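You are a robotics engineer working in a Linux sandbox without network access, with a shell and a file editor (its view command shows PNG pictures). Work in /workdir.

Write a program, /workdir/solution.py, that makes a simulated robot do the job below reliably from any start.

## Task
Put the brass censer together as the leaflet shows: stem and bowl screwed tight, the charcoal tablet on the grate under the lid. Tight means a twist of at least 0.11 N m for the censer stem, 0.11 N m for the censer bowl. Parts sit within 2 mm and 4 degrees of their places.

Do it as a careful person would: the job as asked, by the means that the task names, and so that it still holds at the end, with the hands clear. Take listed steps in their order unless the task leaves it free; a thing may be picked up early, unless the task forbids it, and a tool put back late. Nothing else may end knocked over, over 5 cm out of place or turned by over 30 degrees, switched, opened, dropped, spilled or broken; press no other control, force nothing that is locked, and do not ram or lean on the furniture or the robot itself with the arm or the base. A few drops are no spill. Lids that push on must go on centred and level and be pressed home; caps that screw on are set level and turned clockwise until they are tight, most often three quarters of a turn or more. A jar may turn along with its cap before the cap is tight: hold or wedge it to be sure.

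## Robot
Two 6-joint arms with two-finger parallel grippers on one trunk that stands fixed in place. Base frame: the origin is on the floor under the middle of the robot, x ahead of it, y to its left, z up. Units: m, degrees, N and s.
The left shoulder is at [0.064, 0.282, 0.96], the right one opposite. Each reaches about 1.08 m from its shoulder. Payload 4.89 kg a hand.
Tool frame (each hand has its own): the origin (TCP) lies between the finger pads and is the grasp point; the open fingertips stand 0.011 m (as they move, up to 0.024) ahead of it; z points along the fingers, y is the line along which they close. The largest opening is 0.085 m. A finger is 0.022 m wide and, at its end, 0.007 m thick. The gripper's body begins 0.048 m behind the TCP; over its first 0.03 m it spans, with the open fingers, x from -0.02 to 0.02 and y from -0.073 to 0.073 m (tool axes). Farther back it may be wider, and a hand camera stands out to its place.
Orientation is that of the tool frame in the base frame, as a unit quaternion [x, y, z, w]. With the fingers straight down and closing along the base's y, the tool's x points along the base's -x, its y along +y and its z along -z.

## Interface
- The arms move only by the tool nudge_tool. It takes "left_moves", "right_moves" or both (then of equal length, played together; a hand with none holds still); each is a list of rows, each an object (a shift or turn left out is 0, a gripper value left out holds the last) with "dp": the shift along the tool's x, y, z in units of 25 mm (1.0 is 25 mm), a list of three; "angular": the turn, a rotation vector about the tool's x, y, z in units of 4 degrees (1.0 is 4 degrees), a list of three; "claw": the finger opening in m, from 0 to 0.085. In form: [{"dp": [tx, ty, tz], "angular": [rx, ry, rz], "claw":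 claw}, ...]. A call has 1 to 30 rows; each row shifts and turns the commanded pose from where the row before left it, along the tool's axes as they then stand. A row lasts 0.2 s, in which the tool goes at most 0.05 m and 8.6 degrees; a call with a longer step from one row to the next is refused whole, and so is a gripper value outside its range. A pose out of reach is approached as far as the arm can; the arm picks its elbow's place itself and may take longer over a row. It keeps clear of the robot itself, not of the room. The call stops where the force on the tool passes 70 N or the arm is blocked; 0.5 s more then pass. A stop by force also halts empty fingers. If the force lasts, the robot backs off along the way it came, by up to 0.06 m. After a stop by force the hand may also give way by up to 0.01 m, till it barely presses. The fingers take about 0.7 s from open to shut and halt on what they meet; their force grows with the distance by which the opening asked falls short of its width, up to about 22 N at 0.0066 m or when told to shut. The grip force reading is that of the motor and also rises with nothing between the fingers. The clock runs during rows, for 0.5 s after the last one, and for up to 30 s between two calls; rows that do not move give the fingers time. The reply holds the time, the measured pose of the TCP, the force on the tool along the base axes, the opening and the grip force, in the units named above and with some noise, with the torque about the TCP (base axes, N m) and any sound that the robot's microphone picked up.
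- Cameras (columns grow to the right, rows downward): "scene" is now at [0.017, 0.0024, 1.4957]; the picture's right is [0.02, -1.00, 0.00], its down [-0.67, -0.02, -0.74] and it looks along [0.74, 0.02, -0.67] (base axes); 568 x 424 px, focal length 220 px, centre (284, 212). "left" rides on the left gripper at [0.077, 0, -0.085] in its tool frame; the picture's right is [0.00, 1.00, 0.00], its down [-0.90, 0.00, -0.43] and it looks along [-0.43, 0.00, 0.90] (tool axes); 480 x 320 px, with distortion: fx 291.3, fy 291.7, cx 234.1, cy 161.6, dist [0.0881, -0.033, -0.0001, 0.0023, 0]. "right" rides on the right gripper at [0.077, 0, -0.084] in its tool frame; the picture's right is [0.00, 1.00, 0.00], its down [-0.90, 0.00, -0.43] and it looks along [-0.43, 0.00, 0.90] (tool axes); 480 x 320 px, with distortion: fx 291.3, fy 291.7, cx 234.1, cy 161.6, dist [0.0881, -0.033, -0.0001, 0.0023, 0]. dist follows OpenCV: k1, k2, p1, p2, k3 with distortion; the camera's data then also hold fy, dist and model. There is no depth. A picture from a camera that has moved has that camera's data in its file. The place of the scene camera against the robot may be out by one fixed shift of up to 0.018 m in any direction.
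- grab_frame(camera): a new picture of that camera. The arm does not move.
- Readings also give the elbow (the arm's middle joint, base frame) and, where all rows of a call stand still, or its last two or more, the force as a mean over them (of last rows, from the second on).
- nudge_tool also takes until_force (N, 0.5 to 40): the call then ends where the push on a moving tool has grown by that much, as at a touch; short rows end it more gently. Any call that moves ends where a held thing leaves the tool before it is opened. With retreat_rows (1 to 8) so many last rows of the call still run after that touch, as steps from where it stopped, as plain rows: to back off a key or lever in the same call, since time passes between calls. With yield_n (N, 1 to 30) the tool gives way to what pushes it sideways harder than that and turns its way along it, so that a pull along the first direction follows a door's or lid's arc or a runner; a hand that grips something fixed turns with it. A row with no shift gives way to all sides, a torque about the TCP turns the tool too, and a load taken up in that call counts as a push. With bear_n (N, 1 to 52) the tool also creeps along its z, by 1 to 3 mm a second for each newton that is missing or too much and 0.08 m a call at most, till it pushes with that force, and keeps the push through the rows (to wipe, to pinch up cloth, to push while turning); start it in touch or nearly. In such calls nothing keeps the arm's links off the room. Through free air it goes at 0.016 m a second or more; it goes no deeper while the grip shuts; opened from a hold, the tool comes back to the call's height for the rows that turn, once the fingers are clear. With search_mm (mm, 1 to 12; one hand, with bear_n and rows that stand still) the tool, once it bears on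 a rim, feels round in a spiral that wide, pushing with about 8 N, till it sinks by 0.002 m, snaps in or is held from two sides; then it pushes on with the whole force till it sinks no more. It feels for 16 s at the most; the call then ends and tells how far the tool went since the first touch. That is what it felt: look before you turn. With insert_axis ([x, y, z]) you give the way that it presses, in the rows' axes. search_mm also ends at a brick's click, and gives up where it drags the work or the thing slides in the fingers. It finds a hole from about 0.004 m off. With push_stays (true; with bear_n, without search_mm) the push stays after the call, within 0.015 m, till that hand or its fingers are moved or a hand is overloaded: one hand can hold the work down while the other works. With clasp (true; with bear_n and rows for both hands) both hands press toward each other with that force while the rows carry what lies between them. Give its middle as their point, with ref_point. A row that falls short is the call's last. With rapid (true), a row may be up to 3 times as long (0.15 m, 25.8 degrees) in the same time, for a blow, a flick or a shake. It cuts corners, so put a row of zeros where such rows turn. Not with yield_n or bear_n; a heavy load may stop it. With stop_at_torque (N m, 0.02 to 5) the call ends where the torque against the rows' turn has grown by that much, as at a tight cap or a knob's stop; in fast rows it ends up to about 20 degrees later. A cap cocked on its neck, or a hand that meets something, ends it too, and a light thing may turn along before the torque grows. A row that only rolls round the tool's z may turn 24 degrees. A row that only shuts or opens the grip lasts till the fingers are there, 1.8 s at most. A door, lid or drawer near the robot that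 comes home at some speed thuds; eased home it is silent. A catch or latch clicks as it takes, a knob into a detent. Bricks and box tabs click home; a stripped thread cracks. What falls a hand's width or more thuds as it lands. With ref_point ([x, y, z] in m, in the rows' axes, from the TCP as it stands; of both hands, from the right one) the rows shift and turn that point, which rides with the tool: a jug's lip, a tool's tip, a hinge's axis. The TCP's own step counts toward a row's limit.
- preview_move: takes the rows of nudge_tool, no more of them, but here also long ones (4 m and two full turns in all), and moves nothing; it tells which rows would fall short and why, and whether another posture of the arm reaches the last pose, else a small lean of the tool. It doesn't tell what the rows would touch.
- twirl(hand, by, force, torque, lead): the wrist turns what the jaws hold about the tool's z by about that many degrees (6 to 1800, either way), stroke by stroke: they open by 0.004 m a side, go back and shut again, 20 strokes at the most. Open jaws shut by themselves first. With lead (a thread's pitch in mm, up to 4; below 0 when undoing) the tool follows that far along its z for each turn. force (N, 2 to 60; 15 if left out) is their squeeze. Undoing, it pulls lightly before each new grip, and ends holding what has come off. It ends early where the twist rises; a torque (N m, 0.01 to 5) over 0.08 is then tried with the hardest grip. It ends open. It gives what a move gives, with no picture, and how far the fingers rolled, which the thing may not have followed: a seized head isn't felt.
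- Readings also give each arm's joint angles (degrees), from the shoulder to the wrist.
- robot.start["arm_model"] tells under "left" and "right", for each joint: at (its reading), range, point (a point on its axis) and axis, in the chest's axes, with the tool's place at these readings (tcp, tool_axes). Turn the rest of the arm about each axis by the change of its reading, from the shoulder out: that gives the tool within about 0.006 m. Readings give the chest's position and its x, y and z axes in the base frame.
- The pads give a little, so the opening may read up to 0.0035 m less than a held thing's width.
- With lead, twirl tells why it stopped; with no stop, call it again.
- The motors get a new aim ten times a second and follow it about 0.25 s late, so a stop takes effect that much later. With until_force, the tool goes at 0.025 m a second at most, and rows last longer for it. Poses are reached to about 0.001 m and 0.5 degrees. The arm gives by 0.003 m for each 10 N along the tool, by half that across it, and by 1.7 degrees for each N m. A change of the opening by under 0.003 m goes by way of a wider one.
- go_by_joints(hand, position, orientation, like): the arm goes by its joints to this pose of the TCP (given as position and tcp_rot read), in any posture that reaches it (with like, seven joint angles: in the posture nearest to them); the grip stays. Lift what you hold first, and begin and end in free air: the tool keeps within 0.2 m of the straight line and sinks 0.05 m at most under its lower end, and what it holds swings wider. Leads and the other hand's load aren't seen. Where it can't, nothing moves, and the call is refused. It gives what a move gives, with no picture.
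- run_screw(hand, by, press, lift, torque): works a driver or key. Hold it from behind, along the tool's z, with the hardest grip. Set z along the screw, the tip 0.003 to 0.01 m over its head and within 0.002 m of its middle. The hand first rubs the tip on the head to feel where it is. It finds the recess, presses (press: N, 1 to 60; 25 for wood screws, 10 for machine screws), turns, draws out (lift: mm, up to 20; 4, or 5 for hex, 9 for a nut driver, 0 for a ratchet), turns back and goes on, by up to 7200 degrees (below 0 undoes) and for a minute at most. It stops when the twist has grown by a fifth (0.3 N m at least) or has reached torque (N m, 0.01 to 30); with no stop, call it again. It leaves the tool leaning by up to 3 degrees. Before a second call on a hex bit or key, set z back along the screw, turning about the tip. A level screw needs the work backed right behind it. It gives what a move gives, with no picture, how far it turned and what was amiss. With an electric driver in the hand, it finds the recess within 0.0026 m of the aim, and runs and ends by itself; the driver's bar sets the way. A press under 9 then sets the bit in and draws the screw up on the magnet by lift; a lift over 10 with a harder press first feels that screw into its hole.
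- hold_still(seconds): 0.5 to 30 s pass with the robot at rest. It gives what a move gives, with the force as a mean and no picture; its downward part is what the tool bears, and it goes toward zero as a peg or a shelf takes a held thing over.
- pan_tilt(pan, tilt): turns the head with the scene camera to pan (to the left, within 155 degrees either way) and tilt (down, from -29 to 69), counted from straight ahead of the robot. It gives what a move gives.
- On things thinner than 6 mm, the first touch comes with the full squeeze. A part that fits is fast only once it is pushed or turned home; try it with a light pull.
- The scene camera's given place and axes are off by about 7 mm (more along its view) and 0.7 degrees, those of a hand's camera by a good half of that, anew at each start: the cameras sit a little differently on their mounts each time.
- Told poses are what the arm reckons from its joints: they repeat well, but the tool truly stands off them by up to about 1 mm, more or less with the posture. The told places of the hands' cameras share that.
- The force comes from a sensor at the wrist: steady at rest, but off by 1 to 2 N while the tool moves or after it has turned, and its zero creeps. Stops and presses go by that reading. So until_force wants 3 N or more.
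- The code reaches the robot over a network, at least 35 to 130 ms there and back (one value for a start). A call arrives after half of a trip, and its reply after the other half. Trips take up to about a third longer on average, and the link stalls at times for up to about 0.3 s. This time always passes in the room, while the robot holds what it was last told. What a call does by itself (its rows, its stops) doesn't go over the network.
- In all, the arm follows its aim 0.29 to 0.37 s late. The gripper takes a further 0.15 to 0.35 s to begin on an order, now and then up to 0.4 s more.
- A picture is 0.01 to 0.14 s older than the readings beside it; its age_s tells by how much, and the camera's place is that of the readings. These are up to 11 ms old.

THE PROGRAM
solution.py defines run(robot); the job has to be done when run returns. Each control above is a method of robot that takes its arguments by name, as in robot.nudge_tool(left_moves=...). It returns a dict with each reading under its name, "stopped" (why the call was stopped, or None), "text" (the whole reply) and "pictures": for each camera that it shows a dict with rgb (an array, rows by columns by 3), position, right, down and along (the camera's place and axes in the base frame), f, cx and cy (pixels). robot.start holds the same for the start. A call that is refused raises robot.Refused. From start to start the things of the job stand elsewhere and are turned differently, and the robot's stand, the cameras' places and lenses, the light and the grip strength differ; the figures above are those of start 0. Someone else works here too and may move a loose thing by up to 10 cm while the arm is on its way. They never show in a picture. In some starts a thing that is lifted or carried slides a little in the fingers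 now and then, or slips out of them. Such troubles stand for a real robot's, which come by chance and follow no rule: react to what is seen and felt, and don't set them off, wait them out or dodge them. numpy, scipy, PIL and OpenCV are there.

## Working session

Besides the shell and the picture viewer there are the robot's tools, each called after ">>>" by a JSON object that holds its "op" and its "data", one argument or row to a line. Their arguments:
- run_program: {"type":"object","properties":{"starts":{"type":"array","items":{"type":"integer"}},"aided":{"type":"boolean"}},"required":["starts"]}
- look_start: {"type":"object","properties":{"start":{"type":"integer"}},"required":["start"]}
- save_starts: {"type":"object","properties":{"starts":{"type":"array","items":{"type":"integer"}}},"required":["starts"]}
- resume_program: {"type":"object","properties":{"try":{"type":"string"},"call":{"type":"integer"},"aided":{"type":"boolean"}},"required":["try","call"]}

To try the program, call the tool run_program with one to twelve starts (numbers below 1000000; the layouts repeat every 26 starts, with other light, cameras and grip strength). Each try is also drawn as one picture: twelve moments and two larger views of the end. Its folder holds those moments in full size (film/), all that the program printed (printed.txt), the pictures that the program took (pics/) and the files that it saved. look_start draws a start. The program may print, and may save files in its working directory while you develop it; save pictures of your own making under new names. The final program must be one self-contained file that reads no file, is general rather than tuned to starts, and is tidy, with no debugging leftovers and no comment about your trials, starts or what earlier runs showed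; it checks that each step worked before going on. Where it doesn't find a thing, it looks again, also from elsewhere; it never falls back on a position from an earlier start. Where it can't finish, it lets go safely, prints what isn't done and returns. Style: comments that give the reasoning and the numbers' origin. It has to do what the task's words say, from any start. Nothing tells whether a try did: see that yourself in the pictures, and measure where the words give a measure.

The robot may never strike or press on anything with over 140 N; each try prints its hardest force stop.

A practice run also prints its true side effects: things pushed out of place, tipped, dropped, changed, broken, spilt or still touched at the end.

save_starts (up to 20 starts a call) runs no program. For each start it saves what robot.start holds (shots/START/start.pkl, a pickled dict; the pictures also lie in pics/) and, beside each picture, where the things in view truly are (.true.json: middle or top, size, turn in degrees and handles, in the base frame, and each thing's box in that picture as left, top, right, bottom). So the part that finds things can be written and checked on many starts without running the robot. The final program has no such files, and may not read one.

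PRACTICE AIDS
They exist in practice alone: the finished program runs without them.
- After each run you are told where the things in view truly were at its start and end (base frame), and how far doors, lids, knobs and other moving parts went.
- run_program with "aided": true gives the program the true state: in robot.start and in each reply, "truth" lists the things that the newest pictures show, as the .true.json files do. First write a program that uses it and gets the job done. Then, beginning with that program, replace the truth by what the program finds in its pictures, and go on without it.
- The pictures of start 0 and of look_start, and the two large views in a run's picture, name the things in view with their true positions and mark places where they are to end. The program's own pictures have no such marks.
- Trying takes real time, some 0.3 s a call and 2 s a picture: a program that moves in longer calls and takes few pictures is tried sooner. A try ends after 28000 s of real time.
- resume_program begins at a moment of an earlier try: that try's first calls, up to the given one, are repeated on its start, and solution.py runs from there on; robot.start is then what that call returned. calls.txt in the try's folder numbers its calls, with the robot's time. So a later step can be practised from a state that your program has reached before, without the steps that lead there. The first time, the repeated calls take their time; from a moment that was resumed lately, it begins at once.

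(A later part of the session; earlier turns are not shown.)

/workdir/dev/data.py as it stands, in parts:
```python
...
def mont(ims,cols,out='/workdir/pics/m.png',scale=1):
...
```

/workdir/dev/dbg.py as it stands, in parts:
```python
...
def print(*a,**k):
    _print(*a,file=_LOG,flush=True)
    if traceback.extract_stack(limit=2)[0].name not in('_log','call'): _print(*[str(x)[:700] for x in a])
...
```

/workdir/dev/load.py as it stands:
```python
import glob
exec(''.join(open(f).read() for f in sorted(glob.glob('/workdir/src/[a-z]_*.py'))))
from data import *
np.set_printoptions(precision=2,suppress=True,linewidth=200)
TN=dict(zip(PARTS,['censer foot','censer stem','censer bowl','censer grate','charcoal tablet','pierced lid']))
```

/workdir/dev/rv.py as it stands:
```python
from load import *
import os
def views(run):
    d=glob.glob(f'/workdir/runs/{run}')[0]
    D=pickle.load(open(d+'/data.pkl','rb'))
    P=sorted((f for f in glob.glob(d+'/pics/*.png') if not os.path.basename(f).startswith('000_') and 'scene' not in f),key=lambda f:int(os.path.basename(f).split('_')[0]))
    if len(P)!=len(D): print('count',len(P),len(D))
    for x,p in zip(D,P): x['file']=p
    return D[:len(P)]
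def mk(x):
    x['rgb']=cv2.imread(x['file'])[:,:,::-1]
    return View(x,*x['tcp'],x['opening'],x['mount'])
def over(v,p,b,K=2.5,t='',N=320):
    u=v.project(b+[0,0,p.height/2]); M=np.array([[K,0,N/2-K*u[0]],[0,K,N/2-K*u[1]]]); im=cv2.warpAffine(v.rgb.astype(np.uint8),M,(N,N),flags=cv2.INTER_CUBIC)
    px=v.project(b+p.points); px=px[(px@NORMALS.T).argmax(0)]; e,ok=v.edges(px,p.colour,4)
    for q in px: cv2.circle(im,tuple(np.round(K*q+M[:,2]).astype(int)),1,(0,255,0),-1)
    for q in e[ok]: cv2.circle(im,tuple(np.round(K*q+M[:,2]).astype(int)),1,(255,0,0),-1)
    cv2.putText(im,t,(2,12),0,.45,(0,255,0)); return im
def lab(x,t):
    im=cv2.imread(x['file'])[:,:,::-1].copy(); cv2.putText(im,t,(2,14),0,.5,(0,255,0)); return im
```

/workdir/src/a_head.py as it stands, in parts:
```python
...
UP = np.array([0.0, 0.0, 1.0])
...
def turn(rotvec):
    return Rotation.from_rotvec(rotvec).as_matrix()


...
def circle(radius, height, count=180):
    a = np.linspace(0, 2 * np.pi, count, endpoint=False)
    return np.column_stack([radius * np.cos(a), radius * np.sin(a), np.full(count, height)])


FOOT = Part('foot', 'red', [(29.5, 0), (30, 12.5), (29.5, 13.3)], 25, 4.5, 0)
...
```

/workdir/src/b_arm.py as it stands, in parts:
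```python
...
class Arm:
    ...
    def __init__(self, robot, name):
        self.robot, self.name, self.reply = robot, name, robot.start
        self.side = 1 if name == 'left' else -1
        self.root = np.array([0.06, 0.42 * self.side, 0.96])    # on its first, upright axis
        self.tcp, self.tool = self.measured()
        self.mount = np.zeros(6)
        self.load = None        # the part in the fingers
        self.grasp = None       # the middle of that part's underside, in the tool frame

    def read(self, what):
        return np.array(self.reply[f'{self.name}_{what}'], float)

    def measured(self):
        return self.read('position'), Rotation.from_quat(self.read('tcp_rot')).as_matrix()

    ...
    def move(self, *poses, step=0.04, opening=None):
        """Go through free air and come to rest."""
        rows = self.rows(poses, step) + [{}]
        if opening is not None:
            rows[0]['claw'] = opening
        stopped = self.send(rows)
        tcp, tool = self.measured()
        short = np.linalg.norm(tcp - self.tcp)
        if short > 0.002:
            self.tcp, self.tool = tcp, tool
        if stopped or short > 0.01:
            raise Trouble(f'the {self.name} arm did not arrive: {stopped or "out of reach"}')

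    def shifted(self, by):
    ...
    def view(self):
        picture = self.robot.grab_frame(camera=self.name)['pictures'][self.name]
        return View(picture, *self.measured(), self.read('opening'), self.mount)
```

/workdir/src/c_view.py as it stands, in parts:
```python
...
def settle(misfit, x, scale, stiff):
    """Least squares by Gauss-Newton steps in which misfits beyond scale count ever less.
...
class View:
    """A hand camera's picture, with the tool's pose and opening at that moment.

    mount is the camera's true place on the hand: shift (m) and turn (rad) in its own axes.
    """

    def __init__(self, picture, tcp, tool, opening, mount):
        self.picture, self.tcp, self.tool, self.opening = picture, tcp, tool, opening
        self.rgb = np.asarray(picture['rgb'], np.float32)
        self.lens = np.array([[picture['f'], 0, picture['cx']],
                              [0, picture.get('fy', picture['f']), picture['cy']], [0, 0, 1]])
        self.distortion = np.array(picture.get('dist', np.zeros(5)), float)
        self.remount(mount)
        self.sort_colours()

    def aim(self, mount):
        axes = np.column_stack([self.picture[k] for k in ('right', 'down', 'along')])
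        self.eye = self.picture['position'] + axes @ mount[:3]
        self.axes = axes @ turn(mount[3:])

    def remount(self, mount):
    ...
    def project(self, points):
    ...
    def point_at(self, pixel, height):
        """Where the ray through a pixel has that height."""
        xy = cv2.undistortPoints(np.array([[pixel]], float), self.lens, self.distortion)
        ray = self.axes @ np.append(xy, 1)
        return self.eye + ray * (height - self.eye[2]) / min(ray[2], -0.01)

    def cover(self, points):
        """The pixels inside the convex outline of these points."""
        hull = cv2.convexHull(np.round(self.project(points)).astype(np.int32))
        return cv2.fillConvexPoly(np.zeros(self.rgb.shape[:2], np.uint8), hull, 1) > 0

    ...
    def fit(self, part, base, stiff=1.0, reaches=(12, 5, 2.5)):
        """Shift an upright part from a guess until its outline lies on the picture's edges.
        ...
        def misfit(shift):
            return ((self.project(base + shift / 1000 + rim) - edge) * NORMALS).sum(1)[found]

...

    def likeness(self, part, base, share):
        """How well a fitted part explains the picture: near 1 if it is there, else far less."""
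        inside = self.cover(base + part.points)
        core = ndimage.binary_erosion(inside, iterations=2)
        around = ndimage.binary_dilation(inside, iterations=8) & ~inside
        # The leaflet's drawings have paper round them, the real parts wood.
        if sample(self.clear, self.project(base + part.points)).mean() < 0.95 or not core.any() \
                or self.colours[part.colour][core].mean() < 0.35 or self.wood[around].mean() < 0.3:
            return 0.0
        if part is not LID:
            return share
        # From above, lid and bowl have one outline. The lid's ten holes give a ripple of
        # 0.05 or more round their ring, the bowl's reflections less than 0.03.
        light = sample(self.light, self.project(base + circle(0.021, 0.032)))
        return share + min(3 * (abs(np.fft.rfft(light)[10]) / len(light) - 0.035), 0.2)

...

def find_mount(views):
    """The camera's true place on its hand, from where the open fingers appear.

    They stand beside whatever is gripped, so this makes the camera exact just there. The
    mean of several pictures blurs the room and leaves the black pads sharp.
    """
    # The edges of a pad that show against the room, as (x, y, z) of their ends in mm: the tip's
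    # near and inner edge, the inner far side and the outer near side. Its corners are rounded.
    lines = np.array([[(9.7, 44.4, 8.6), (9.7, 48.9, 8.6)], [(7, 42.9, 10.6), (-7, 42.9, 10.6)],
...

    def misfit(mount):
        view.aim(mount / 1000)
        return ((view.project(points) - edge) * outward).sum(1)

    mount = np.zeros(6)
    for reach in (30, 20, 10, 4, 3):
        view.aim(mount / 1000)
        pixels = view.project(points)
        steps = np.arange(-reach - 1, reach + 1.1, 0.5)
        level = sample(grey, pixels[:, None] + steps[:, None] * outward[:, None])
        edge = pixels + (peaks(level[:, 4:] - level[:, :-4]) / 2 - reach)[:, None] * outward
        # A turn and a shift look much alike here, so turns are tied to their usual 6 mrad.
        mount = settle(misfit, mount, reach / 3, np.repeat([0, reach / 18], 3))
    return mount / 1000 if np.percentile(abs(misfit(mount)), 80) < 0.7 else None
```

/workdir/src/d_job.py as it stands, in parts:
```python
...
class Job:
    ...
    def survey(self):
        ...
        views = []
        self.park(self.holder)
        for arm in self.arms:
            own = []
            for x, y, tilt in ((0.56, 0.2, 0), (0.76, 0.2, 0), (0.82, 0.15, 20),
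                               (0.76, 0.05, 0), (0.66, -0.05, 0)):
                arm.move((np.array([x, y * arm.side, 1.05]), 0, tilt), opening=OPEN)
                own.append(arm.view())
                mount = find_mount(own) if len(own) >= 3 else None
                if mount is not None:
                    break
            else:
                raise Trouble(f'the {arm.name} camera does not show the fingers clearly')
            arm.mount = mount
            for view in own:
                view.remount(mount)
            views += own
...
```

View /workdir/pics/m.png

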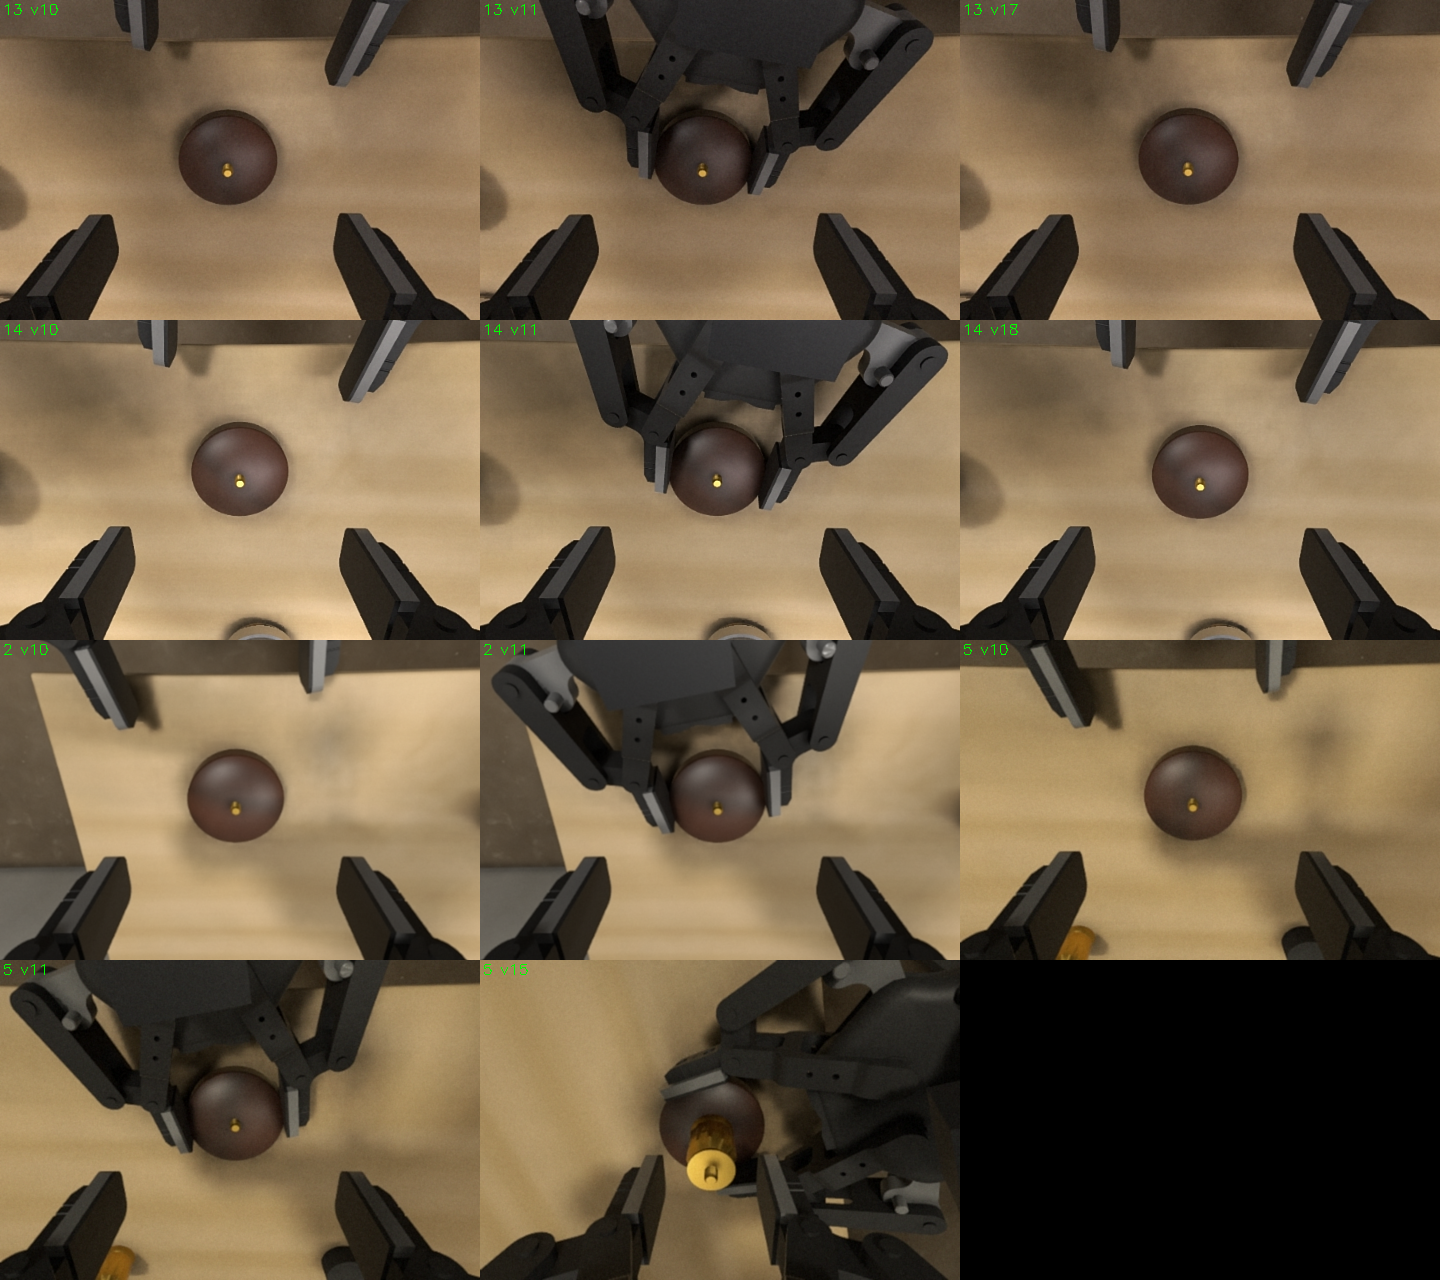

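```bash
cd /workdir/dev; python - <<'E'
from rv import *
for s in (2,5):
    D=views(f'017_start{s}')
    for x in D[:20]:
        t,R=x['tcp']; print(s,x['hand'][0],x['who'][-3:-1],(np.array(x['position'])-t)@R*1e3,round(x['age_s'],2))
E
cat lay.py | head -30; ls ../shots | wc -l
```

```text
2 l ['assemble', 'survey'] [ 76.83   0.   -86.85] 0.08
2 l ['assemble', 'survey'] [ 77.27  -0.1  -86.95] 0.07
2 l ['assemble', 'survey'] [ 76.26  -0.39 -86.56] 0.07
2 r ['assemble', 'survey'] [ 76.8    0.85 -84.5 ] 0.09
2 r ['assemble', 'survey'] [ 77.27   0.85 -84.45] 0.09
2 r ['assemble', 'survey'] [ 77.11   0.68 -84.22] 0.08
2 l ['pick', 'look'] [ 76.91  -0.53 -87.07] 0.08
2 l ['g', 'grip'] [ 77.14  -0.52 -86.77] 0.09
2 l ['bring', 'held_at'] [ 76.66  -0.38 -86.7 ] 0.09
2 l ['set_down', 'look'] [ 76.76  -0.65 -86.7 ] 0.07
2 l ['sight_axis', 'look'] [ 77.    -0.35 -86.7 ] 0.09
2 l ['sight_axis', 'look'] [ 77.    -0.35 -86.6 ] 0.07
2 l ['pick', 'look'] [ 76.79  -0.37 -86.79] 0.1
2 l ['g', 'grip'] [ 76.89  -0.39 -86.59] 0.07
2 l ['bring', 'held_at'] [ 77.22   0.34 -86.86] 0.09
5 l ['assemble', 'survey'] [ 76.5   0.3 -86.4] 0.03
5 l ['assemble', 'survey'] [ 76.37   0.   -86.55] 0.02
5 l ['assemble', 'survey'] [ 75.88   0.3  -85.9 ] 0.02
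5 r ['assemble', 'survey'] [ 77.3  -0.6 -84.4] 0.04
5 r ['assemble', 'survey'] [ 77.27  -0.4  -84.35] 0.04
5 r ['assemble', 'survey'] [ 77.07  -0.3  -84.63] 0.03
5 l ['pick', 'look'] [ 76.65   0.66 -86.37] 0.02
5 l ['g', 'grip'] [ 76.73   0.39 -86.38] 0.03
5 l ['bring', 'held_at'] [ 76.44   0.04 -86.2 ] 0.04
5 l ['set_down', 'look'] [ 76.58  -0.2  -86.5 ] 0.03
5 l ['sight_axis', 'look'] [ 76.4    0.15 -86.4 ] 0.05
5 l ['sight_axis', 'look'] [ 76.5    0.25 -86.5 ] 0.02
5 l ['pick', 'look'] [ 76.62   0.4  -86.17] 0.05
5 l ['g', 'grip'] [ 76.95   0.53 -86.22] 0.05
5 l ['bring', 'held_at'] [ 76.75  -0.32 -86.4 ] 0.03
5 l ['sight_axis', 'look'] [ 76.44  -0.43 -86.29] 0.03
5 l ['pick', 'look'] [ 75.39   0.43 -86.22] 0.05
5 l ['g', 'grip'] [ 75.5    0.18 -86.28] 0.03
5 l ['bring', 'held_at'] [ 75.64   0.08 -86.02] 0.02
5 l ['set_down', 'look'] [ 75.64  -0.14 -85.67] 0.03
import json,glob,numpy as np,pickle
NAMES=['censer foot','censer stem','censer bowl','censer grate','charcoal tablet','pierced lid']
def layout(s):
    T={}
    for f in glob.glob(f'/workdir/shots/{s}/pics/*.true.json'):
        j=json.load(open(f)); j=j if isinstance(j,list) else j.get('things',j)
        for t in j:
            if 'centre' in t: T[t['name']]=t['centre']
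    return T
if __name__=='__main__':
  for s in range(26):
    T=layout(s); st=pickle.load(open(f'/workdir/shots/{s}/start.pkl','rb'))
    d=lambda n,y:int(100*np.hypot(T[n][0]-.06,T[n][1]-y)) if n in T else 0
    print(s,'L',[d(n,.42) for n in NAMES],'R',[d(n,-.42) for n in NAMES],np.round(st['left_position'],2),np.round(st['right_position'],2))
26
```

```bash
cd /workdir; grep -v truth runs/017_start5/printed.txt | cut -c1-170 | sed -n 1,140p
```

```text
      . 1 r 10 [0.4499, -0.4492, 1.0496] -24.4 [0.7, 0.6, 0.2] -0.02 0.0853 0.0
      . 2 l 7 [0.5598, 0.2, 1.0499] 9.5 [0.0, 0.1, 0.4] 0.01 0.0853 0.0
      . 4 l 6 [0.7595, 0.1997, 1.0497] 6.9 [0.0, 0.0, 0.0] 0.0 0.0853 0.0
      . 6 l 4 [0.8197, 0.1495, 1.0501] 10.6 [0.5, -0.1, 1.1] 0.01 0.0853 0.0
      . 8 l 14 [0.4494, 0.4496, 1.0492] -24.6 [0.5, -0.2, -0.1] 0.01 0.0853 0.1
      . 9 r 8 [0.5595, -0.1995, 1.0499] 9.6 [0.5, -0.2, 0.7] -0.01 0.0853 0.1
      . 11 r 6 [0.7595, -0.2003, 1.05] 6.9 [0.4, -0.2, 0.2] -0.02 0.0853 0.1
      . 13 r 4 [0.8202, -0.1495, 1.05] 10.6 [0.7, 0.0, 1.1] 0.02 0.0853 0.1
      . 15 r 14 [0.4497, -0.4498, 1.0496] -24.7 [0.3, 0.2, 0.6] 0.0 0.0853 0.0
  22.4 #15 choose_site -> [735.0, 100.0, 741.6]
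  22.4 #15 >> unhold
  22.4 #15 >> pick left foot
      . 16 l 30 [0.8552, 0.0844, 0.8305] -14.6 [0.2, 1.0, -1.0] 0.0 0.0764 0.0
      . 17 l 1 [0.8552, 0.0844, 0.8307] -14.6 [0.2, 1.6, -1.0] 0.0 0.0764 0.0
  34.2 #18   fit pick measure v6 foot [854.0, 84.8, 740.7] d [0.2, -0.1, -0.3] 0.85
      . 19 l 15 [0.854, 0.0849, 0.7652] -14.7 [0.4, 0.4, -0.4] 0.0 0.0764 0.0
  38.2 #20   fit g grip v7 foot [854.1, 84.7, 740.4] d [-0.9, 0.0, 0.1] 0.6667
      . 21 l 2 [0.8542, 0.0851, 0.7642] -14.7 [0.4, -0.3, 0.0] -0.01 0.0764 0.1
      . 22 l 1 [0.8542, 0.085, 0.7644] -14.7 [0.2, -0.1, 0.1] 0.0 0.058 23.7
  41.4 #22 grip left foot [854.1, 84.7, 740.4] -> True
      . 23 l 3 [0.8541, 0.085, 0.784] -14.7 [-0.1, -0.2, -1.2] -0.03 0.058 23.2
  42.8 #23 choose_site -> [735.0, 100.0, 740.4]
  42.8 #23 >> set_down left [735.0, 100.0, 740.4]
      . 24 l 9 [0.7357, 0.1002, 0.7709] -0.1 [0.2, -0.4, 0.2] 0.02 0.058 24.1
  45.3 #25   fit held_at measure v8 foot [735.1, 100.4, 746.9] d [0.1, -0.4, 0.1] 0.5854
      . 26 l 2 [0.7358, 0.1002, 0.771] -0.1 [0.0, -0.7, -0.1] 0.01 0.058 23.9
      . 27 l 13 [0.7359, 0.1002, 0.7646] 0.0 [0.6, 0.3, 0.3] 0.0 0.058 23.4
  49.2 #27    ! {stopped:stopped in row 10 (left hand): the force on the tool changed by as much as was asked; the commanded pose now lies on the row's line, as far along
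  49.2 #27 lower left 0.7404 -> 0.0002008
      . 28 l 1 [0.7359, 0.1002, 0.7646] -0.1 [0.2, 0.3, -0.1] -0.01 0.0759 0.1
      . 29 l 6 [0.7359, 0.1002, 0.8293] 0.0 [0.0, 0.2, -0.2] -0.03 0.0759 0.1
  52.6 #30 >> hold
      . 31 l 18 [0.449, 0.4493, 1.0505] -24.4 [0.0, -0.7, 0.5] -0.01 0.0759 0.2
      . 32 r 30 [0.6525, 0.0864, 0.8906] 10.8 [2.6, 1.7, 1.7] -0.1 0.0853 0.0
      . 33 r 27 [0.6695, 0.0891, 0.763] 10.4 [-0.2, 0.0, -0.4] -0.01 0.0853 0.0
      . 34 l 28 [0.7362, 0.0995, 0.8293] 15.1 [-0.5, -0.6, 0.7] 0.0 0.0848 0.0
  76.7 #35   fit sight_axis measure v10 foot [735.9, 99.8, 740.4] d [0.1, 0.2, 0.3] 0.9667
      . 36 r 14 [0.728, 0.1002, 0.7595] 9.4 [-0.1, -0.1, 0.5] 0.01 0.0853 0.0
      . 37 r 1 [0.7279, 0.1001, 0.7597] 9.4 [0.0, -0.3, 0.2] 0.04 0.0588 23.5
  82.7 #38   fit sight_axis measure v11 foot [736.0, 100.1, 740.4] d [-0.1, 1.7, 0.5] 0.5667
  82.7 #38 >> add stem
  82.7 #38 >> pick left stem
      . 39 l 11 [0.8634, 0.0076, 0.8372] 0.0 [-0.3, -0.2, -0.1] -0.02 0.04 0.0
  85.8 #40   fit pick measure v12 stem [865.3, 7.3, 739.8] d [0.2, -0.1, -0.5] 0.9667
      . 41 l 15 [0.8666, 0.0072, 0.7697] 0.0 [0.2, 0.1, 0.0] 0.01 0.04 0.0
  89.7 #42   fit g grip v13 stem [865.5, 7.2, 739.3] d [-0.2, 0.2, 0.3] 1
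      . 43 l 2 [0.8652, 0.0071, 0.7697] 0.0 [-0.1, -0.2, -0.1] 0.01 0.04 0.1
      . 44 l 1 [0.8652, 0.0071, 0.7697] 0.0 [0.1, -0.4, 0.1] 0.01 0.0231 23.9
  92.3 #44 grip left stem [865.5, 7.2, 739.3] -> True
      . 45 l 3 [0.8653, 0.0071, 0.7894] 0.0 [-0.2, 0.3, -1.5] -0.02 0.0231 23.9
      . 46 l 21 [0.7365, 0.1016, 0.7992] 92.4 [-0.4, -4.0, 3.4] 0.04 0.0231 24.1
  98.6 #47   fit held_at measure v14 stem [736.5, 101.6, 768.8] d [0.3, -1.0, 0.6] 0.9792
      . 48 l 2 [0.7366, 0.1016, 0.7993] 92.4 [-0.4, -4.1, 3.3] 0.05 0.0231 23.7
      . 49 l 14 [0.736, 0.1019, 0.792] 92.4 [-0.3, 0.9, -0.1] 0.02 0.0231 23.4
 102.2 #49    ! {stopped:stopped in row 10 (left hand): the force on the tool changed by as much as was asked; the commanded pose now lies on the row's line, as far along
 102.2 #49 lower left 0.761 -> 0.0005995
      . 50 l 1 [0.7361, 0.1019, 0.7919] 92.4 [-1.2, 0.5, 4.0] 0.02 0.0231 24.2
      . 51 l 15 [0.7363, 0.1008, 0.7915] -42.6 [0.9, 2.1, -4.1] -0.04 0.0231 24.5
      . 52 l 12 [0.7361, 0.1013, 0.7912] 92.6 [-0.8, 0.3, 4.1] 0.0 0.0229 24.1
      . 53 l 15 [0.7361, 0.1012, 0.7908] -42.3 [-0.3, 5.5, -3.5] -0.05 0.0229 23.5
      . 54 l 12 [0.736, 0.1011, 0.7911] 92.8 [-1.5, 0.4, 3.9] 0.02 0.0231 24.3
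      . 55 l 15 [0.736, 0.1013, 0.7907] -42.1 [-0.8, 6.3, -1.5] -0.04 0.0231 24.4
      . 56 l 12 [0.7358, 0.1012, 0.7905] 92.6 [-0.9, 1.0, 4.3] 0.0 0.0229 23.8
      . 57 l 15 [0.736, 0.101, 0.7901] -42.1 [-0.9, 6.5, -1.5] -0.04 0.0229 24.2
      . 58 l 12 [0.7359, 0.101, 0.7898] 92.6 [-0.5, -1.6, 3.9] 0.02 0.0231 23.5
      . 59 l 15 [0.7358, 0.1014, 0.7894] -42.2 [0.2, 5.4, -2.8] -0.02 0.0231 23.4
      . 60 l 12 [0.7358, 0.1013, 0.79] 93.0 [-0.9, 0.5, 4.1] 0.0 0.0229 24.2
      . 61 l 15 [0.736, 0.1011, 0.7896] -42.0 [-0.3, 5.9, -1.5] -0.02 0.0229 23.8
      . 62 l 12 [0.7359, 0.1011, 0.7892] 92.9 [-1.2, 0.1, 4.5] 0.02 0.0231 23.7
      . 63 l 15 [0.736, 0.1011, 0.7888] -42.1 [-0.6, 5.9, -2.0] -0.02 0.0231 23.5
      . 64 l 12 [0.7358, 0.101, 0.789] 92.8 [-0.7, 0.4, 4.0] 0.01 0.0229 23.7
      . 65 l 15 [0.7359, 0.101, 0.7886] -41.9 [-0.3, 5.9, -1.8] -0.05 0.0229 23.3
      . 66 l 12 [0.7358, 0.1009, 0.7881] 92.9 [-0.7, 0.4, 4.4] 0.01 0.0231 23.8
      . 67 l 15 [0.7358, 0.101, 0.7878] -42.0 [0.3, 5.3, -3.1] -0.04 0.0231 23.3
      . 68 l 12 [0.7357, 0.101, 0.7883] 93.1 [0.1, 0.1, 3.7] -0.01 0.0229 23.5
      . 69 l 15 [0.736, 0.101, 0.7879] -41.9 [-1.3, 6.5, -1.6] -0.02 0.0229 23.8
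      . 70 l 12 [0.7359, 0.1008, 0.788] 93.1 [-1.5, 0.1, 4.2] 0.01 0.0231 23.8
      . 71 l 4 [0.7358, 0.1009, 0.7879] 63.5 [-1.0, 1.7, 3.2] 0.01 0.0231 23.4
      . 72 l 30 [0.7358, 0.101, 0.7878] 18.5 [-0.6, 2.2, 1.9] 0.11 0.0231 24.0
      . 73 l 30 [0.7358, 0.1011, 0.7863] -26.9 [0.3, 1.7, 1.0] 0.06 0.0231 24.0
      . 74 l 11 [0.7356, 0.1014, 0.7863] -37.1 [-0.4, 0.6, -0.5] -0.18 0.0229 23.5
 204.2 #74    ! {stopped:stopped in row 9 (left hand): the torque grew by the amount asked; the commanded pose is now the measured one stopped in row 9 (left hand):the to
      . 75 l 11 [0.7359, 0.1015, 0.7873] 92.9 [-1.3, -4.6, 9.1] 0.04 0.0231 23.8
      . 76 l 2 [0.7359, 0.1014, 0.7873] 92.9 [-1.2, -4.7, 9.3] 0.05 0.0231 23.6
      . 77 l 2 [0.736, 0.1014, 0.7872] 91.8 [-1.6, -4.6, 9.5] 0.24 0.0231 23.9
      . 78 l 2 [0.736, 0.1013, 0.787] 90.1 [-1.4, -4.8, 8.6] 0.27 0.0231 23.8
      . 79 l 1 [0.7363, 0.1013, 0.7853] 89.6 [-0.2, -4.6, 4.8] 0.06 0.0356 0.0
 213.2 #79 tighten stem -> 0.21
      . 80 l 1 [0.7363, 0.1013, 0.7854] 90.1 [-0.1, -5.0, 5.2] 0.07 0.0403 0.0
      . 81 l 3 [0.7361, 0.1013, 0.8156] 90.1 [-0.1, -5.1, 4.7] 0.05 0.0403 0.1
 215.9 #82   fit sight_axis measure v15 stem [735.9, 101.7, 757.0] d [0.8, 0.3, 0.6] 0.8667
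 215.9 #82 >> add bowl
 215.9 #82 >> fetch bowl
 215.9 #82 >> pick left bowl
      . 83 l 19 [0.9204, -0.0373, 0.8485] 0.3 [1.1, -1.0, 1.9] 0.07 0.0744 0.2
 220.6 #84   fit pick measure v16 bowl [950.2, -51.0, 740.1] d [-0.1, 0.0, 0.1] 1
      . 85 l 16 [0.9507, -0.0503, 0.7821] 0.4 [-1.2, -0.1, 0.2] 0.02 0.0744 0.0
 224.7 #86   fit g grip v17 bowl [950.1, -50.9, 740.2] d [-0.8, 0.2, -0.4] 1
      . 87 l 2 [0.9493, -0.0508, 0.7837] 0.4 [-0.5, -0.3, -0.1] 0.03 0.0744 0.1
      . 88 l 1 [0.9493, -0.0505, 0.7838] 0.4 [-0.5, -0.3, -0.1] 0.03 0.058 23.6
 228.0 #88 grip left bowl [950.1, -50.9, 740.2] -> True
      . 89 l 3 [0.9493, -0.0505, 0.8034] 0.4 [-0.2, -0.4, -1.4] 0.0 0.058 23.6
 229.4 #89 >> set_down left [770.0, -60.0, 741.6]
      . 90 l 11 [0.7713, -0.0603, 0.7901] 31.5 [-0.8, -1.0, 0.9] 0.07 0.058 24.0
 232.3 #91   fit held_at measure v18 bowl [771.4, -60.3, 746.5] d [-0.7, -0.1, 0.2] 0.9118
      . 92 l 2 [0.7704, -0.0603, 0.79] 31.5 [-0.4, -1.6, 0.8] 0.11 0.058 23.4
      . 93 l 13 [0.7699, -0.0605, 0.7841] 31.5 [-0.1, 0.0, 0.4] 0.0 0.058 23.4
 236.2 #93    ! {stopped:stopped in row 11 (left hand): the force on the tool changed by as much as was asked; the commanded pose now lies on the row's line, as far along
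 236.2 #93 lower left 0.7402 -> 0.0002997
      . 94 l 1 [0.7699, -0.0605, 0.7841] 31.5 [-0.3, 0.2, 0.2] -0.01 0.0744 0.1
      . 95 l 6 [0.737, -0.063, 0.8491] 32.9 [0.0, 0.6, -0.3] -0.06 0.0744 0.0
 239.5 #96 >> pick left bowl
      . 97 l 11 [0.7704, -0.0595, 0.8448] -0.1 [-1.0, 1.7, -3.0] -0.03 0.0744 0.1
 242.6 #98   fit pick measure v20 bowl [770.2, -60.7, 740.0] d [0.0, -0.0, -0.0] 1
      . 99 l 15 [0.7708, -0.0599, 0.7789] -0.1 [-0.2, 0.1, 0.2] 0.01 0.0744 0.1
 246.5 #100   fit g grip v21 bowl [770.2, -60.7, 740.0] d [-0.4, 0.4, 0.0] 0.9833
      . 101 l 2 [0.7695, -0.0601, 0.7802] 0.0 [-0.1, -0.3, -0.2] -0.01 0.0744 0.0
      . 102 l 1 [0.7696, -0.0601, 0.7802] -0.1 [0.4, 0.3, -0.3] -0.01 0.0585 24.2
 249.9 #102 grip left bowl [770.2, -60.7, 740.0] -> True
      . 103 l 3 [0.7695, -0.06, 0.8] 0.0 [0.4, -0.1, -1.3] -0.02 0.0585 23.8
      . 104 l 19 [0.7376, 0.1028, 0.8438] 84.4 [-0.1, -4.4, 3.3] 0.05 0.0585 23.4
 255.8 #105   fit held_at measure v22 bowl [737.7, 102.8, 803.6] d [0.6, -0.3, 0.1] 0.9024
      . 106 l 2 [0.7371, 0.1021, 0.8437] 84.5 [0.3, -4.0, 3.3] 0.05 0.0585 23.5
      . 107 l 13 [0.7366, 0.1018, 0.8395] 84.5 [-0.1, -0.3, 0.0] 0.0 0.0585 23.9
 259.2 #107    ! {stopped:stopped in row 8 (left hand): the force on the tool changed by as much as was asked; the commanded pose now lies on the row's line, as far along
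 259.2 #107 lower left 0.7967 -> 0.002599
bowl: does not go onto its stud
 259.2 #107 >> free_hands
Traceback (most recent call last):
  File "solution.py", line 1049, in run
    try: _run(_Robot(robot))
         ~~~~^^^^^^^^^^^^^^^
  File "solution.py", line 987, in run
    job.assemble()
    ~~~~~~~~~~~~^^
  File "solution.py", line 521, in assemble
    self.insist(part, self.add, part)
    ~~~~~~~~~~~^^^^^^^^^^^^^^^^^^^^^^
  File "solution.py", line 528, in insist
    self.free_hands()
```

```bash
cd /workdir/dev; python - <<'E'
from rv import *
for s in (5,13):
    D=views(f'017_start{s}'); R0={}
    for x in D[:30]:
        t,R=x['tcp']; A=np.column_stack([x[k] for k in ('right','down','along')]); Q=R.T@A
        R0.setdefault(x['hand'],Q)
        print(s,x['hand'][0],x['who'][-3][:6],t*1e3,np.round(Rotation.from_matrix(R).as_euler('ZYX',degrees=True)),(np.array(x['position'])-t)@R*1e3,Rotation.from_matrix(Q@R0[x['hand']].T).as_rotvec()*1e3)
E
cat ../runs/017_start5/pics/003_left.json
```

```text
5 l assemb [ 559.8  200.  1049.9] [180.   0. 180.] [ 76.5   0.3 -86.4] [0. 0. 0.]
5 l assemb [ 759.5  199.7 1049.7] [180.  -0. 180.] [ 76.37   0.   -86.55] [-0.02 -1.55  0.15]
5 l assemb [ 819.7  149.5 1050.1] [180.  20. 180.] [ 75.88   0.3  -85.9 ] [-0.26 -1.45 -0.77]
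5 r assemb [ 559.5 -199.5 1049.9] [180.   0. 180.] [ 77.3  -0.6 -84.4] [-0. -0. -0.]
5 r assemb [ 759.5 -200.3 1050. ] [180.  -0. 180.] [ 77.27  -0.4  -84.35] [-0.52 -1.55 -0.28]
5 r assemb [ 820.2 -149.5 1050. ] [180.  20. 180.] [ 77.07  -0.3  -84.63] [0.18 0.61 0.35]
5 l pick [855.2  84.4 830.7] [151.  -0. 180.] [ 76.65   0.66 -86.37] [ 0.58 -1.22  0.64]
5 l g [854.   84.9 765.2] [151.  -0. 180.] [ 76.73   0.39 -86.38] [ 0.37 -1.26  0.71]
5 l bring [735.7 100.2 770.9] [ 165.    0. -180.] [ 76.44   0.04 -86.2 ] [ 0.27 -1.09 -0.32]
5 l set_do [735.9 100.2 829.3] [ 165.    0. -180.] [ 76.58  -0.2  -86.5 ] [-0.51 -1.22  0.07]
5 l sight_ [736.2  99.5 829.3] [180.   0. 180.] [ 76.4    0.15 -86.4 ] [ 1.08 -1.39  0.64]
5 l sight_ [736.2  99.5 829.3] [180.   0. 180.] [ 76.5    0.25 -86.5 ] [ 1.1  -1.39  0.55]
5 l pick [863.4   7.6 837.2] [161.  -0. 180.] [ 76.62   0.4  -86.17] [ 0.73 -1.11 -0.44]
5 l g [866.6   7.2 769.7] [161.  -0. 180.] [ 76.95   0.53 -86.22] [ 0.57 -2.36 -0.66]
5 l bring [736.5 101.6 799.2] [-103.    0. -180.] [ 76.75  -0.32 -86.4 ] [-0.54  0.52 -0.69]
5 l sight_ [736.1 101.3 815.6] [-105.    0.  180.] [ 76.44  -0.43 -86.29] [ 0.3  -1.46 -1.7 ]
5 l pick [920.4 -37.3 848.5] [ 160.   30. -180.] [ 75.39   0.43 -86.22] [ 0.19 -0.39  0.49]
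5 l g [950.7 -50.3 782.1] [ 160.   30. -180.] [ 75.5    0.18 -86.28] [-0.08 -0.18  0.08]
5 l bring [771.3 -60.3 790.1] [-175.   30. -180.] [ 75.64   0.08 -86.02] [ 0.25 -1.34 -1.43]
5 l set_do [737.  -63.  849.1] [-175.   30. -180.] [ 75.64  -0.14 -85.67] [ 0.59 -1.14 -1.66]
5 l pick [770.4 -59.5 844.8] [155.   0. 180.] [ 76.43   0.15 -86.4 ] [ 1.48 -1.28  0.53]
5 l g [770.8 -59.9 778.9] [155.   0. 180.] [ 76.73   0.57 -86.3 ] [ 1.13 -1.3   0.32]
5 l bring [737.6 102.8 843.8] [-110.   -0. -180.] [ 76.63  -0.28 -86.31] [ 0.8  -0.05 -0.38]
13 l assemb [ 559.3  199.5 1050.1] [ 180.    0. -180.] [ 76.6    0.23 -86.4 ] [ 0. -0.  0.]
13 l assemb [ 759.1  199.9 1049.7] [180.  -0. 180.] [ 76.17   0.2  -86.25] [ 1.6  -1.42  0.17]
13 l assemb [ 819.3  149.2 1050.1] [-180.   20. -180.] [ 75.89   0.54 -85.9 ] [ 1.79 -1.3   0.18]
13 r assemb [ 559.6 -199.7 1049.8] [180.  -0. 180.] [ 76.97  -0.7  -84.35] [-0.  0. -0.]
13 r assemb [ 759.8 -199.8 1050.4] [180.  -0. 180.] [ 77.24  -0.7  -84.59] [-0.07 -1.46  0.1 ]
13 r assemb [ 819.8 -149.9 1051.4] [-180.   20. -180.] [ 77.05  -0.74 -84.4 ] [-0.57  1.07  0.61]
13 r pick [ 881.1 -183.   832. ] [-173.   -0. -180.] [ 77.2   -0.95 -84.08] [ 0.49 -0.57  0.25]
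13 r g [ 882.8 -182.8  764.9] [-173.   -0. -180.] [ 77.14  -0.45 -84.08] [ 0.67 -0.29  0.07]
13 r bring [678.6 110.3 771.2] [-149.   -0.  180.] [ 77.16  -0.41 -84.38] [1.7  1.19 1.01]
13 r set_do [680.3 109.5 830.5] [-149.    0. -180.] [ 77.36  -0.52 -84.45] [0.39 1.78 1.06]
13 r sight_ [678.5 110.1 829.8] [-180.    0. -180.] [ 77.23  -0.67 -84.25] [-0.38  0.78 -0.42]
13 r sight_ [678.5 110.1 829.8] [-180.    0. -180.] [ 77.23  -0.67 -84.35] [-0.45  0.65 -0.32]
13 r find [ 599.9 -200.3  990. ] [-180.   -0.  180.] [ 77.54  -0.55 -84.69] [0.79 0.64 0.6 ]
13 r find [ 719.9 -200.1  990.1] [-180.   -0. -180.] [ 77.5   -0.58 -84.4 ] [-0.99  0.57  0.58]
13 r find [ 819.5 -200.2  990.5] [-180.   15. -180.] [ 77.12  -0.57 -84.32] [ 1.31  1.57 -0.27]
13 r find [819.3 -39.8 990.3] [-180.   15. -180.] [ 76.99  -0.47 -84.81] [ 0.81  1.79 -0.3 ]
13 r find [719.3 -39.9 990. ] [-180.    0. -180.] [ 76.76  -0.36 -84.41] [0.53 1.17 0.53]
13 r sight_ [679.5 107.  828.3] [-180.   -0. -180.] [ 76.9   -0.56 -84.3 ] [0.37 0.32 0.01]
13 r sight_ [679.5 107.  828.3] [-180.   -0. -180.] [ 77.    -0.66 -84.5 ] [0.3  0.08 0.11]
13 r find [ 600.  -200.3  990.4] [-180.   -0. -180.] [ 77.2   -0.76 -84.5 ] [-0.6   0.3   0.37]
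13 r find [ 719.4 -200.5  990.2] [-180.   -0. -180.] [ 77.2   -0.46 -84.5 ] [-0.14  0.12  0.42]
13 r find [ 819.8 -200.8  990.7] [ 180.   15. -180.] [ 77.15  -0.62 -84.65] [-1.33  1.93 -0.35]
13 r find [819.4 -40.6 990.7] [ 180.   15. -180.] [ 77.34  -0.62 -84.48] [-0.96  0.33 -0.42]
13 r find [719.9 -40.2 990.3] [180.  -0. 180.] [ 77.2   -0.59 -84.6 ] [-0.11  0.35 -0.33]
13 r sight_ [681.1 104.7 828.9] [180.  -0. 180.] [ 77.3   -0.69 -84.7 ] [-0.23 -0.23 -0.94]
13 r sight_ [681.1 104.7 828.9] [180.  -0. 180.] [ 77.3   -0.78 -84.8 ] [-0.23 -0.1  -0.94]
13 r find [ 600.  -200.8  989.4] [180.  -0. 180.] [ 77.1   -0.22 -84.4 ] [ 1.51  0.21 -0.67]
13 r find [ 719.7 -200.5  989.2] [180.   0. 180.] [ 77.23  -0.82 -84.46] [ 1.2   1.54 -0.9 ]
13 r find [ 819.6 -201.   989.5] [180.  15. 180.] [ 77.06  -0.75 -84.63] [1.03 1.01 0.45]
13 r find [820.2 -40.5 989.7] [180.  15. 180.] [ 77.37  -0.83 -84.61] [ 0.81  1.15 -1.42]cat: ../runs/017_start5/pics/003_left.json: No such file or directory
```

```bash
cd /workdir; python - <<'E'
import re
def sub(f,a,b):
    s=open(f).read(); assert s.count(a)==1,(f,a,s.count(a)); open(f,'w').write(s.replace(a,b))
A,V,J='src/b_arm.py','src/c_view.py','src/d_job.py'
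sub(A,"        self.mount = np.zeros(6)\n","        self.mount = None       # the camera's place and rotation vector, in the tool frame\n")
sub(A,"""        return View(picture, *self.measured(), self.read('opening'), self.mount)
""","""        tcp, tool = self.measured()
        if self.mount is None:
            axes = np.column_stack([picture[k] for k in ('right', 'down', 'along')])
            self.mount = np.append((picture['position'] - tcp) @ tool,
                                   Rotation.from_matrix(tool.T @ axes).as_rotvec())
        return View(picture, tcp, tool, self.read('opening'), self.mount)
""")
sub(V,"""    mount is the camera's true place on the hand: shift (m) and turn (rad) in its own axes.
""","""    The camera is placed by its mount on the tool, not by the picture's own data: those wander
    against the TCP by up to 1 mm with the arm's posture.
""")
sub(V,"self.picture, self.tcp, self.tool, self.opening = picture, tcp, tool, opening","self.tcp, self.tool, self.opening = tcp, tool, opening")
sub(V,"""        axes = np.column_stack([self.picture[k] for k in ('right', 'down', 'along')])
        self.eye = self.picture['position'] + axes @ mount[:3]
        self.axes = axes @ turn(mount[3:])
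""","""        self.eye, self.axes = self.tcp + self.tool @ mount[:3], self.tool @ turn(mount[3:])
""")
sub(V,"def find_mount(views):","def find_mount(views, told):")
sub(V,"""    def misfit(mount):
        view.aim(mount / 1000)
""","""    def misfit(error):
        view.aim(told + error / 1000)
""")
sub(V,"""    mount = np.zeros(6)
    for reach in (30, 20, 10, 4, 3):
        view.aim(mount / 1000)
""","""    error = np.zeros(6)
    for reach in (30, 20, 10, 4, 3):
        view.aim(told + error / 1000)
""")
sub(V,"""        mount = settle(misfit, mount, reach / 3, np.repeat([0, reach / 18], 3))
    return mount / 1000 if np.percentile(abs(misfit(mount)), 80) < 0.7 else None""","""        error = settle(misfit, error, reach / 3, np.repeat([0, reach / 18], 3))
    return told + error / 1000 if np.percentile(abs(misfit(error)), 80) < 0.7 else None""")
sub(V,"""    def likeness(self""","""    def stud(self, base):
        \"\"\"The foot's place by its brass stud, and how much of a stud shows there.

        In the holder's black fingers the dark foot has no outline. The stud is 5 mm thick,
        has its middle at a height of 21.3 mm and shows some 35 mm2.
        \"\"\"
        middle = base + 0.0213 * UP
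        brass = self.extents['brass'] * self.cover(middle + circle(0.012, 0))
        patches, _ = ndimage.label(brass > 0.5)
        brass *= patches == np.bincount(patches.ravel(), (brass * self.colours['brass']).ravel()
                                        * (patches.ravel() > 0)).argmax()
        area = brass.sum() * np.sum((middle - self.eye) ** 2) / self.lens[0, 0] ** 2 / 35e-6
        if not patches.any():
            return base, 0.0
        pixel = ndimage.center_of_mass(brass)[::-1]
        return self.point_at(pixel, middle[2]) - 0.0213 * UP, min(area, 1 / area)

    def likeness(self""")
sub(J,"find_mount(own) if","find_mount(own, arm.mount) if")
E
cd dev; python - <<'E'
from rv import *
ims=[]
for s in (13,14,2,5):
    D=views(f'017_start{s}')
    for i in [i for i,x in enumerate(D) if 'sight_axis' in x['who']][:2]:
        x=D[i]; t,R=x['tcp']; A=np.column_stack([x[k] for k in ('right','down','along')]); m=x['mount']
        x['mount']=np.append((x['position']+A@m[:3]-t)@R,Rotation.from_matrix(R.T@A@turn(m[3:])).as_rotvec())
        v=mk(x); c=np.array([*x['truth']['censer foot']['centre'][:2],.74]); b,q=v.stud(c); f,sh=v.fit(FOOT,c,5)
        print(s,i,(b-c)*1e3,round(q,2),(f-c)*1e3,round(sh,2))
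        u=np.round(v.project(c+.0213*UP)).astype(int); sl=np.s_[u[1]-25:u[1]+25,u[0]-25:u[0]+25]
        ims+=[v.rgb[sl].astype(np.uint8),(v.colours['brass'][sl]*255).astype(np.uint8),(v.extents['brass'][sl]*255).astype(np.uint8)]
mont(ims,6,scale=4)
E
```

```text
13 10 [-0.78 -0.26  0.  ] 0.71 [-0.88 -0.24  0.12] 0.93
13 11 [-0.88 -0.05  0.  ] 0.69 [-0.62 -0.18  0.03] 0.5
14 10 [-0.25  0.51  0.  ] 0.7 [-0.54  0.51  0.12] 0.9
14 11 [ 0.43 -0.1   0.  ] 0.62 [ 0.64 -0.31 -0.01] 0.43
2 10 [ 0.59 -0.53  0.  ] 0.76 [ 0.25 -0.48  0.14] 1.0
2 11 [-0.36 -0.4   0.  ] 0.73 [-0.76 -0.27  0.11] 0.68
5 10 [ 0.4  -0.07  0.  ] 0.71 [0.31 0.03 0.09] 0.97
5 11 [0.52 0.46 0.  ] 0.72 [0.44 0.8  0.06] 0.58
```

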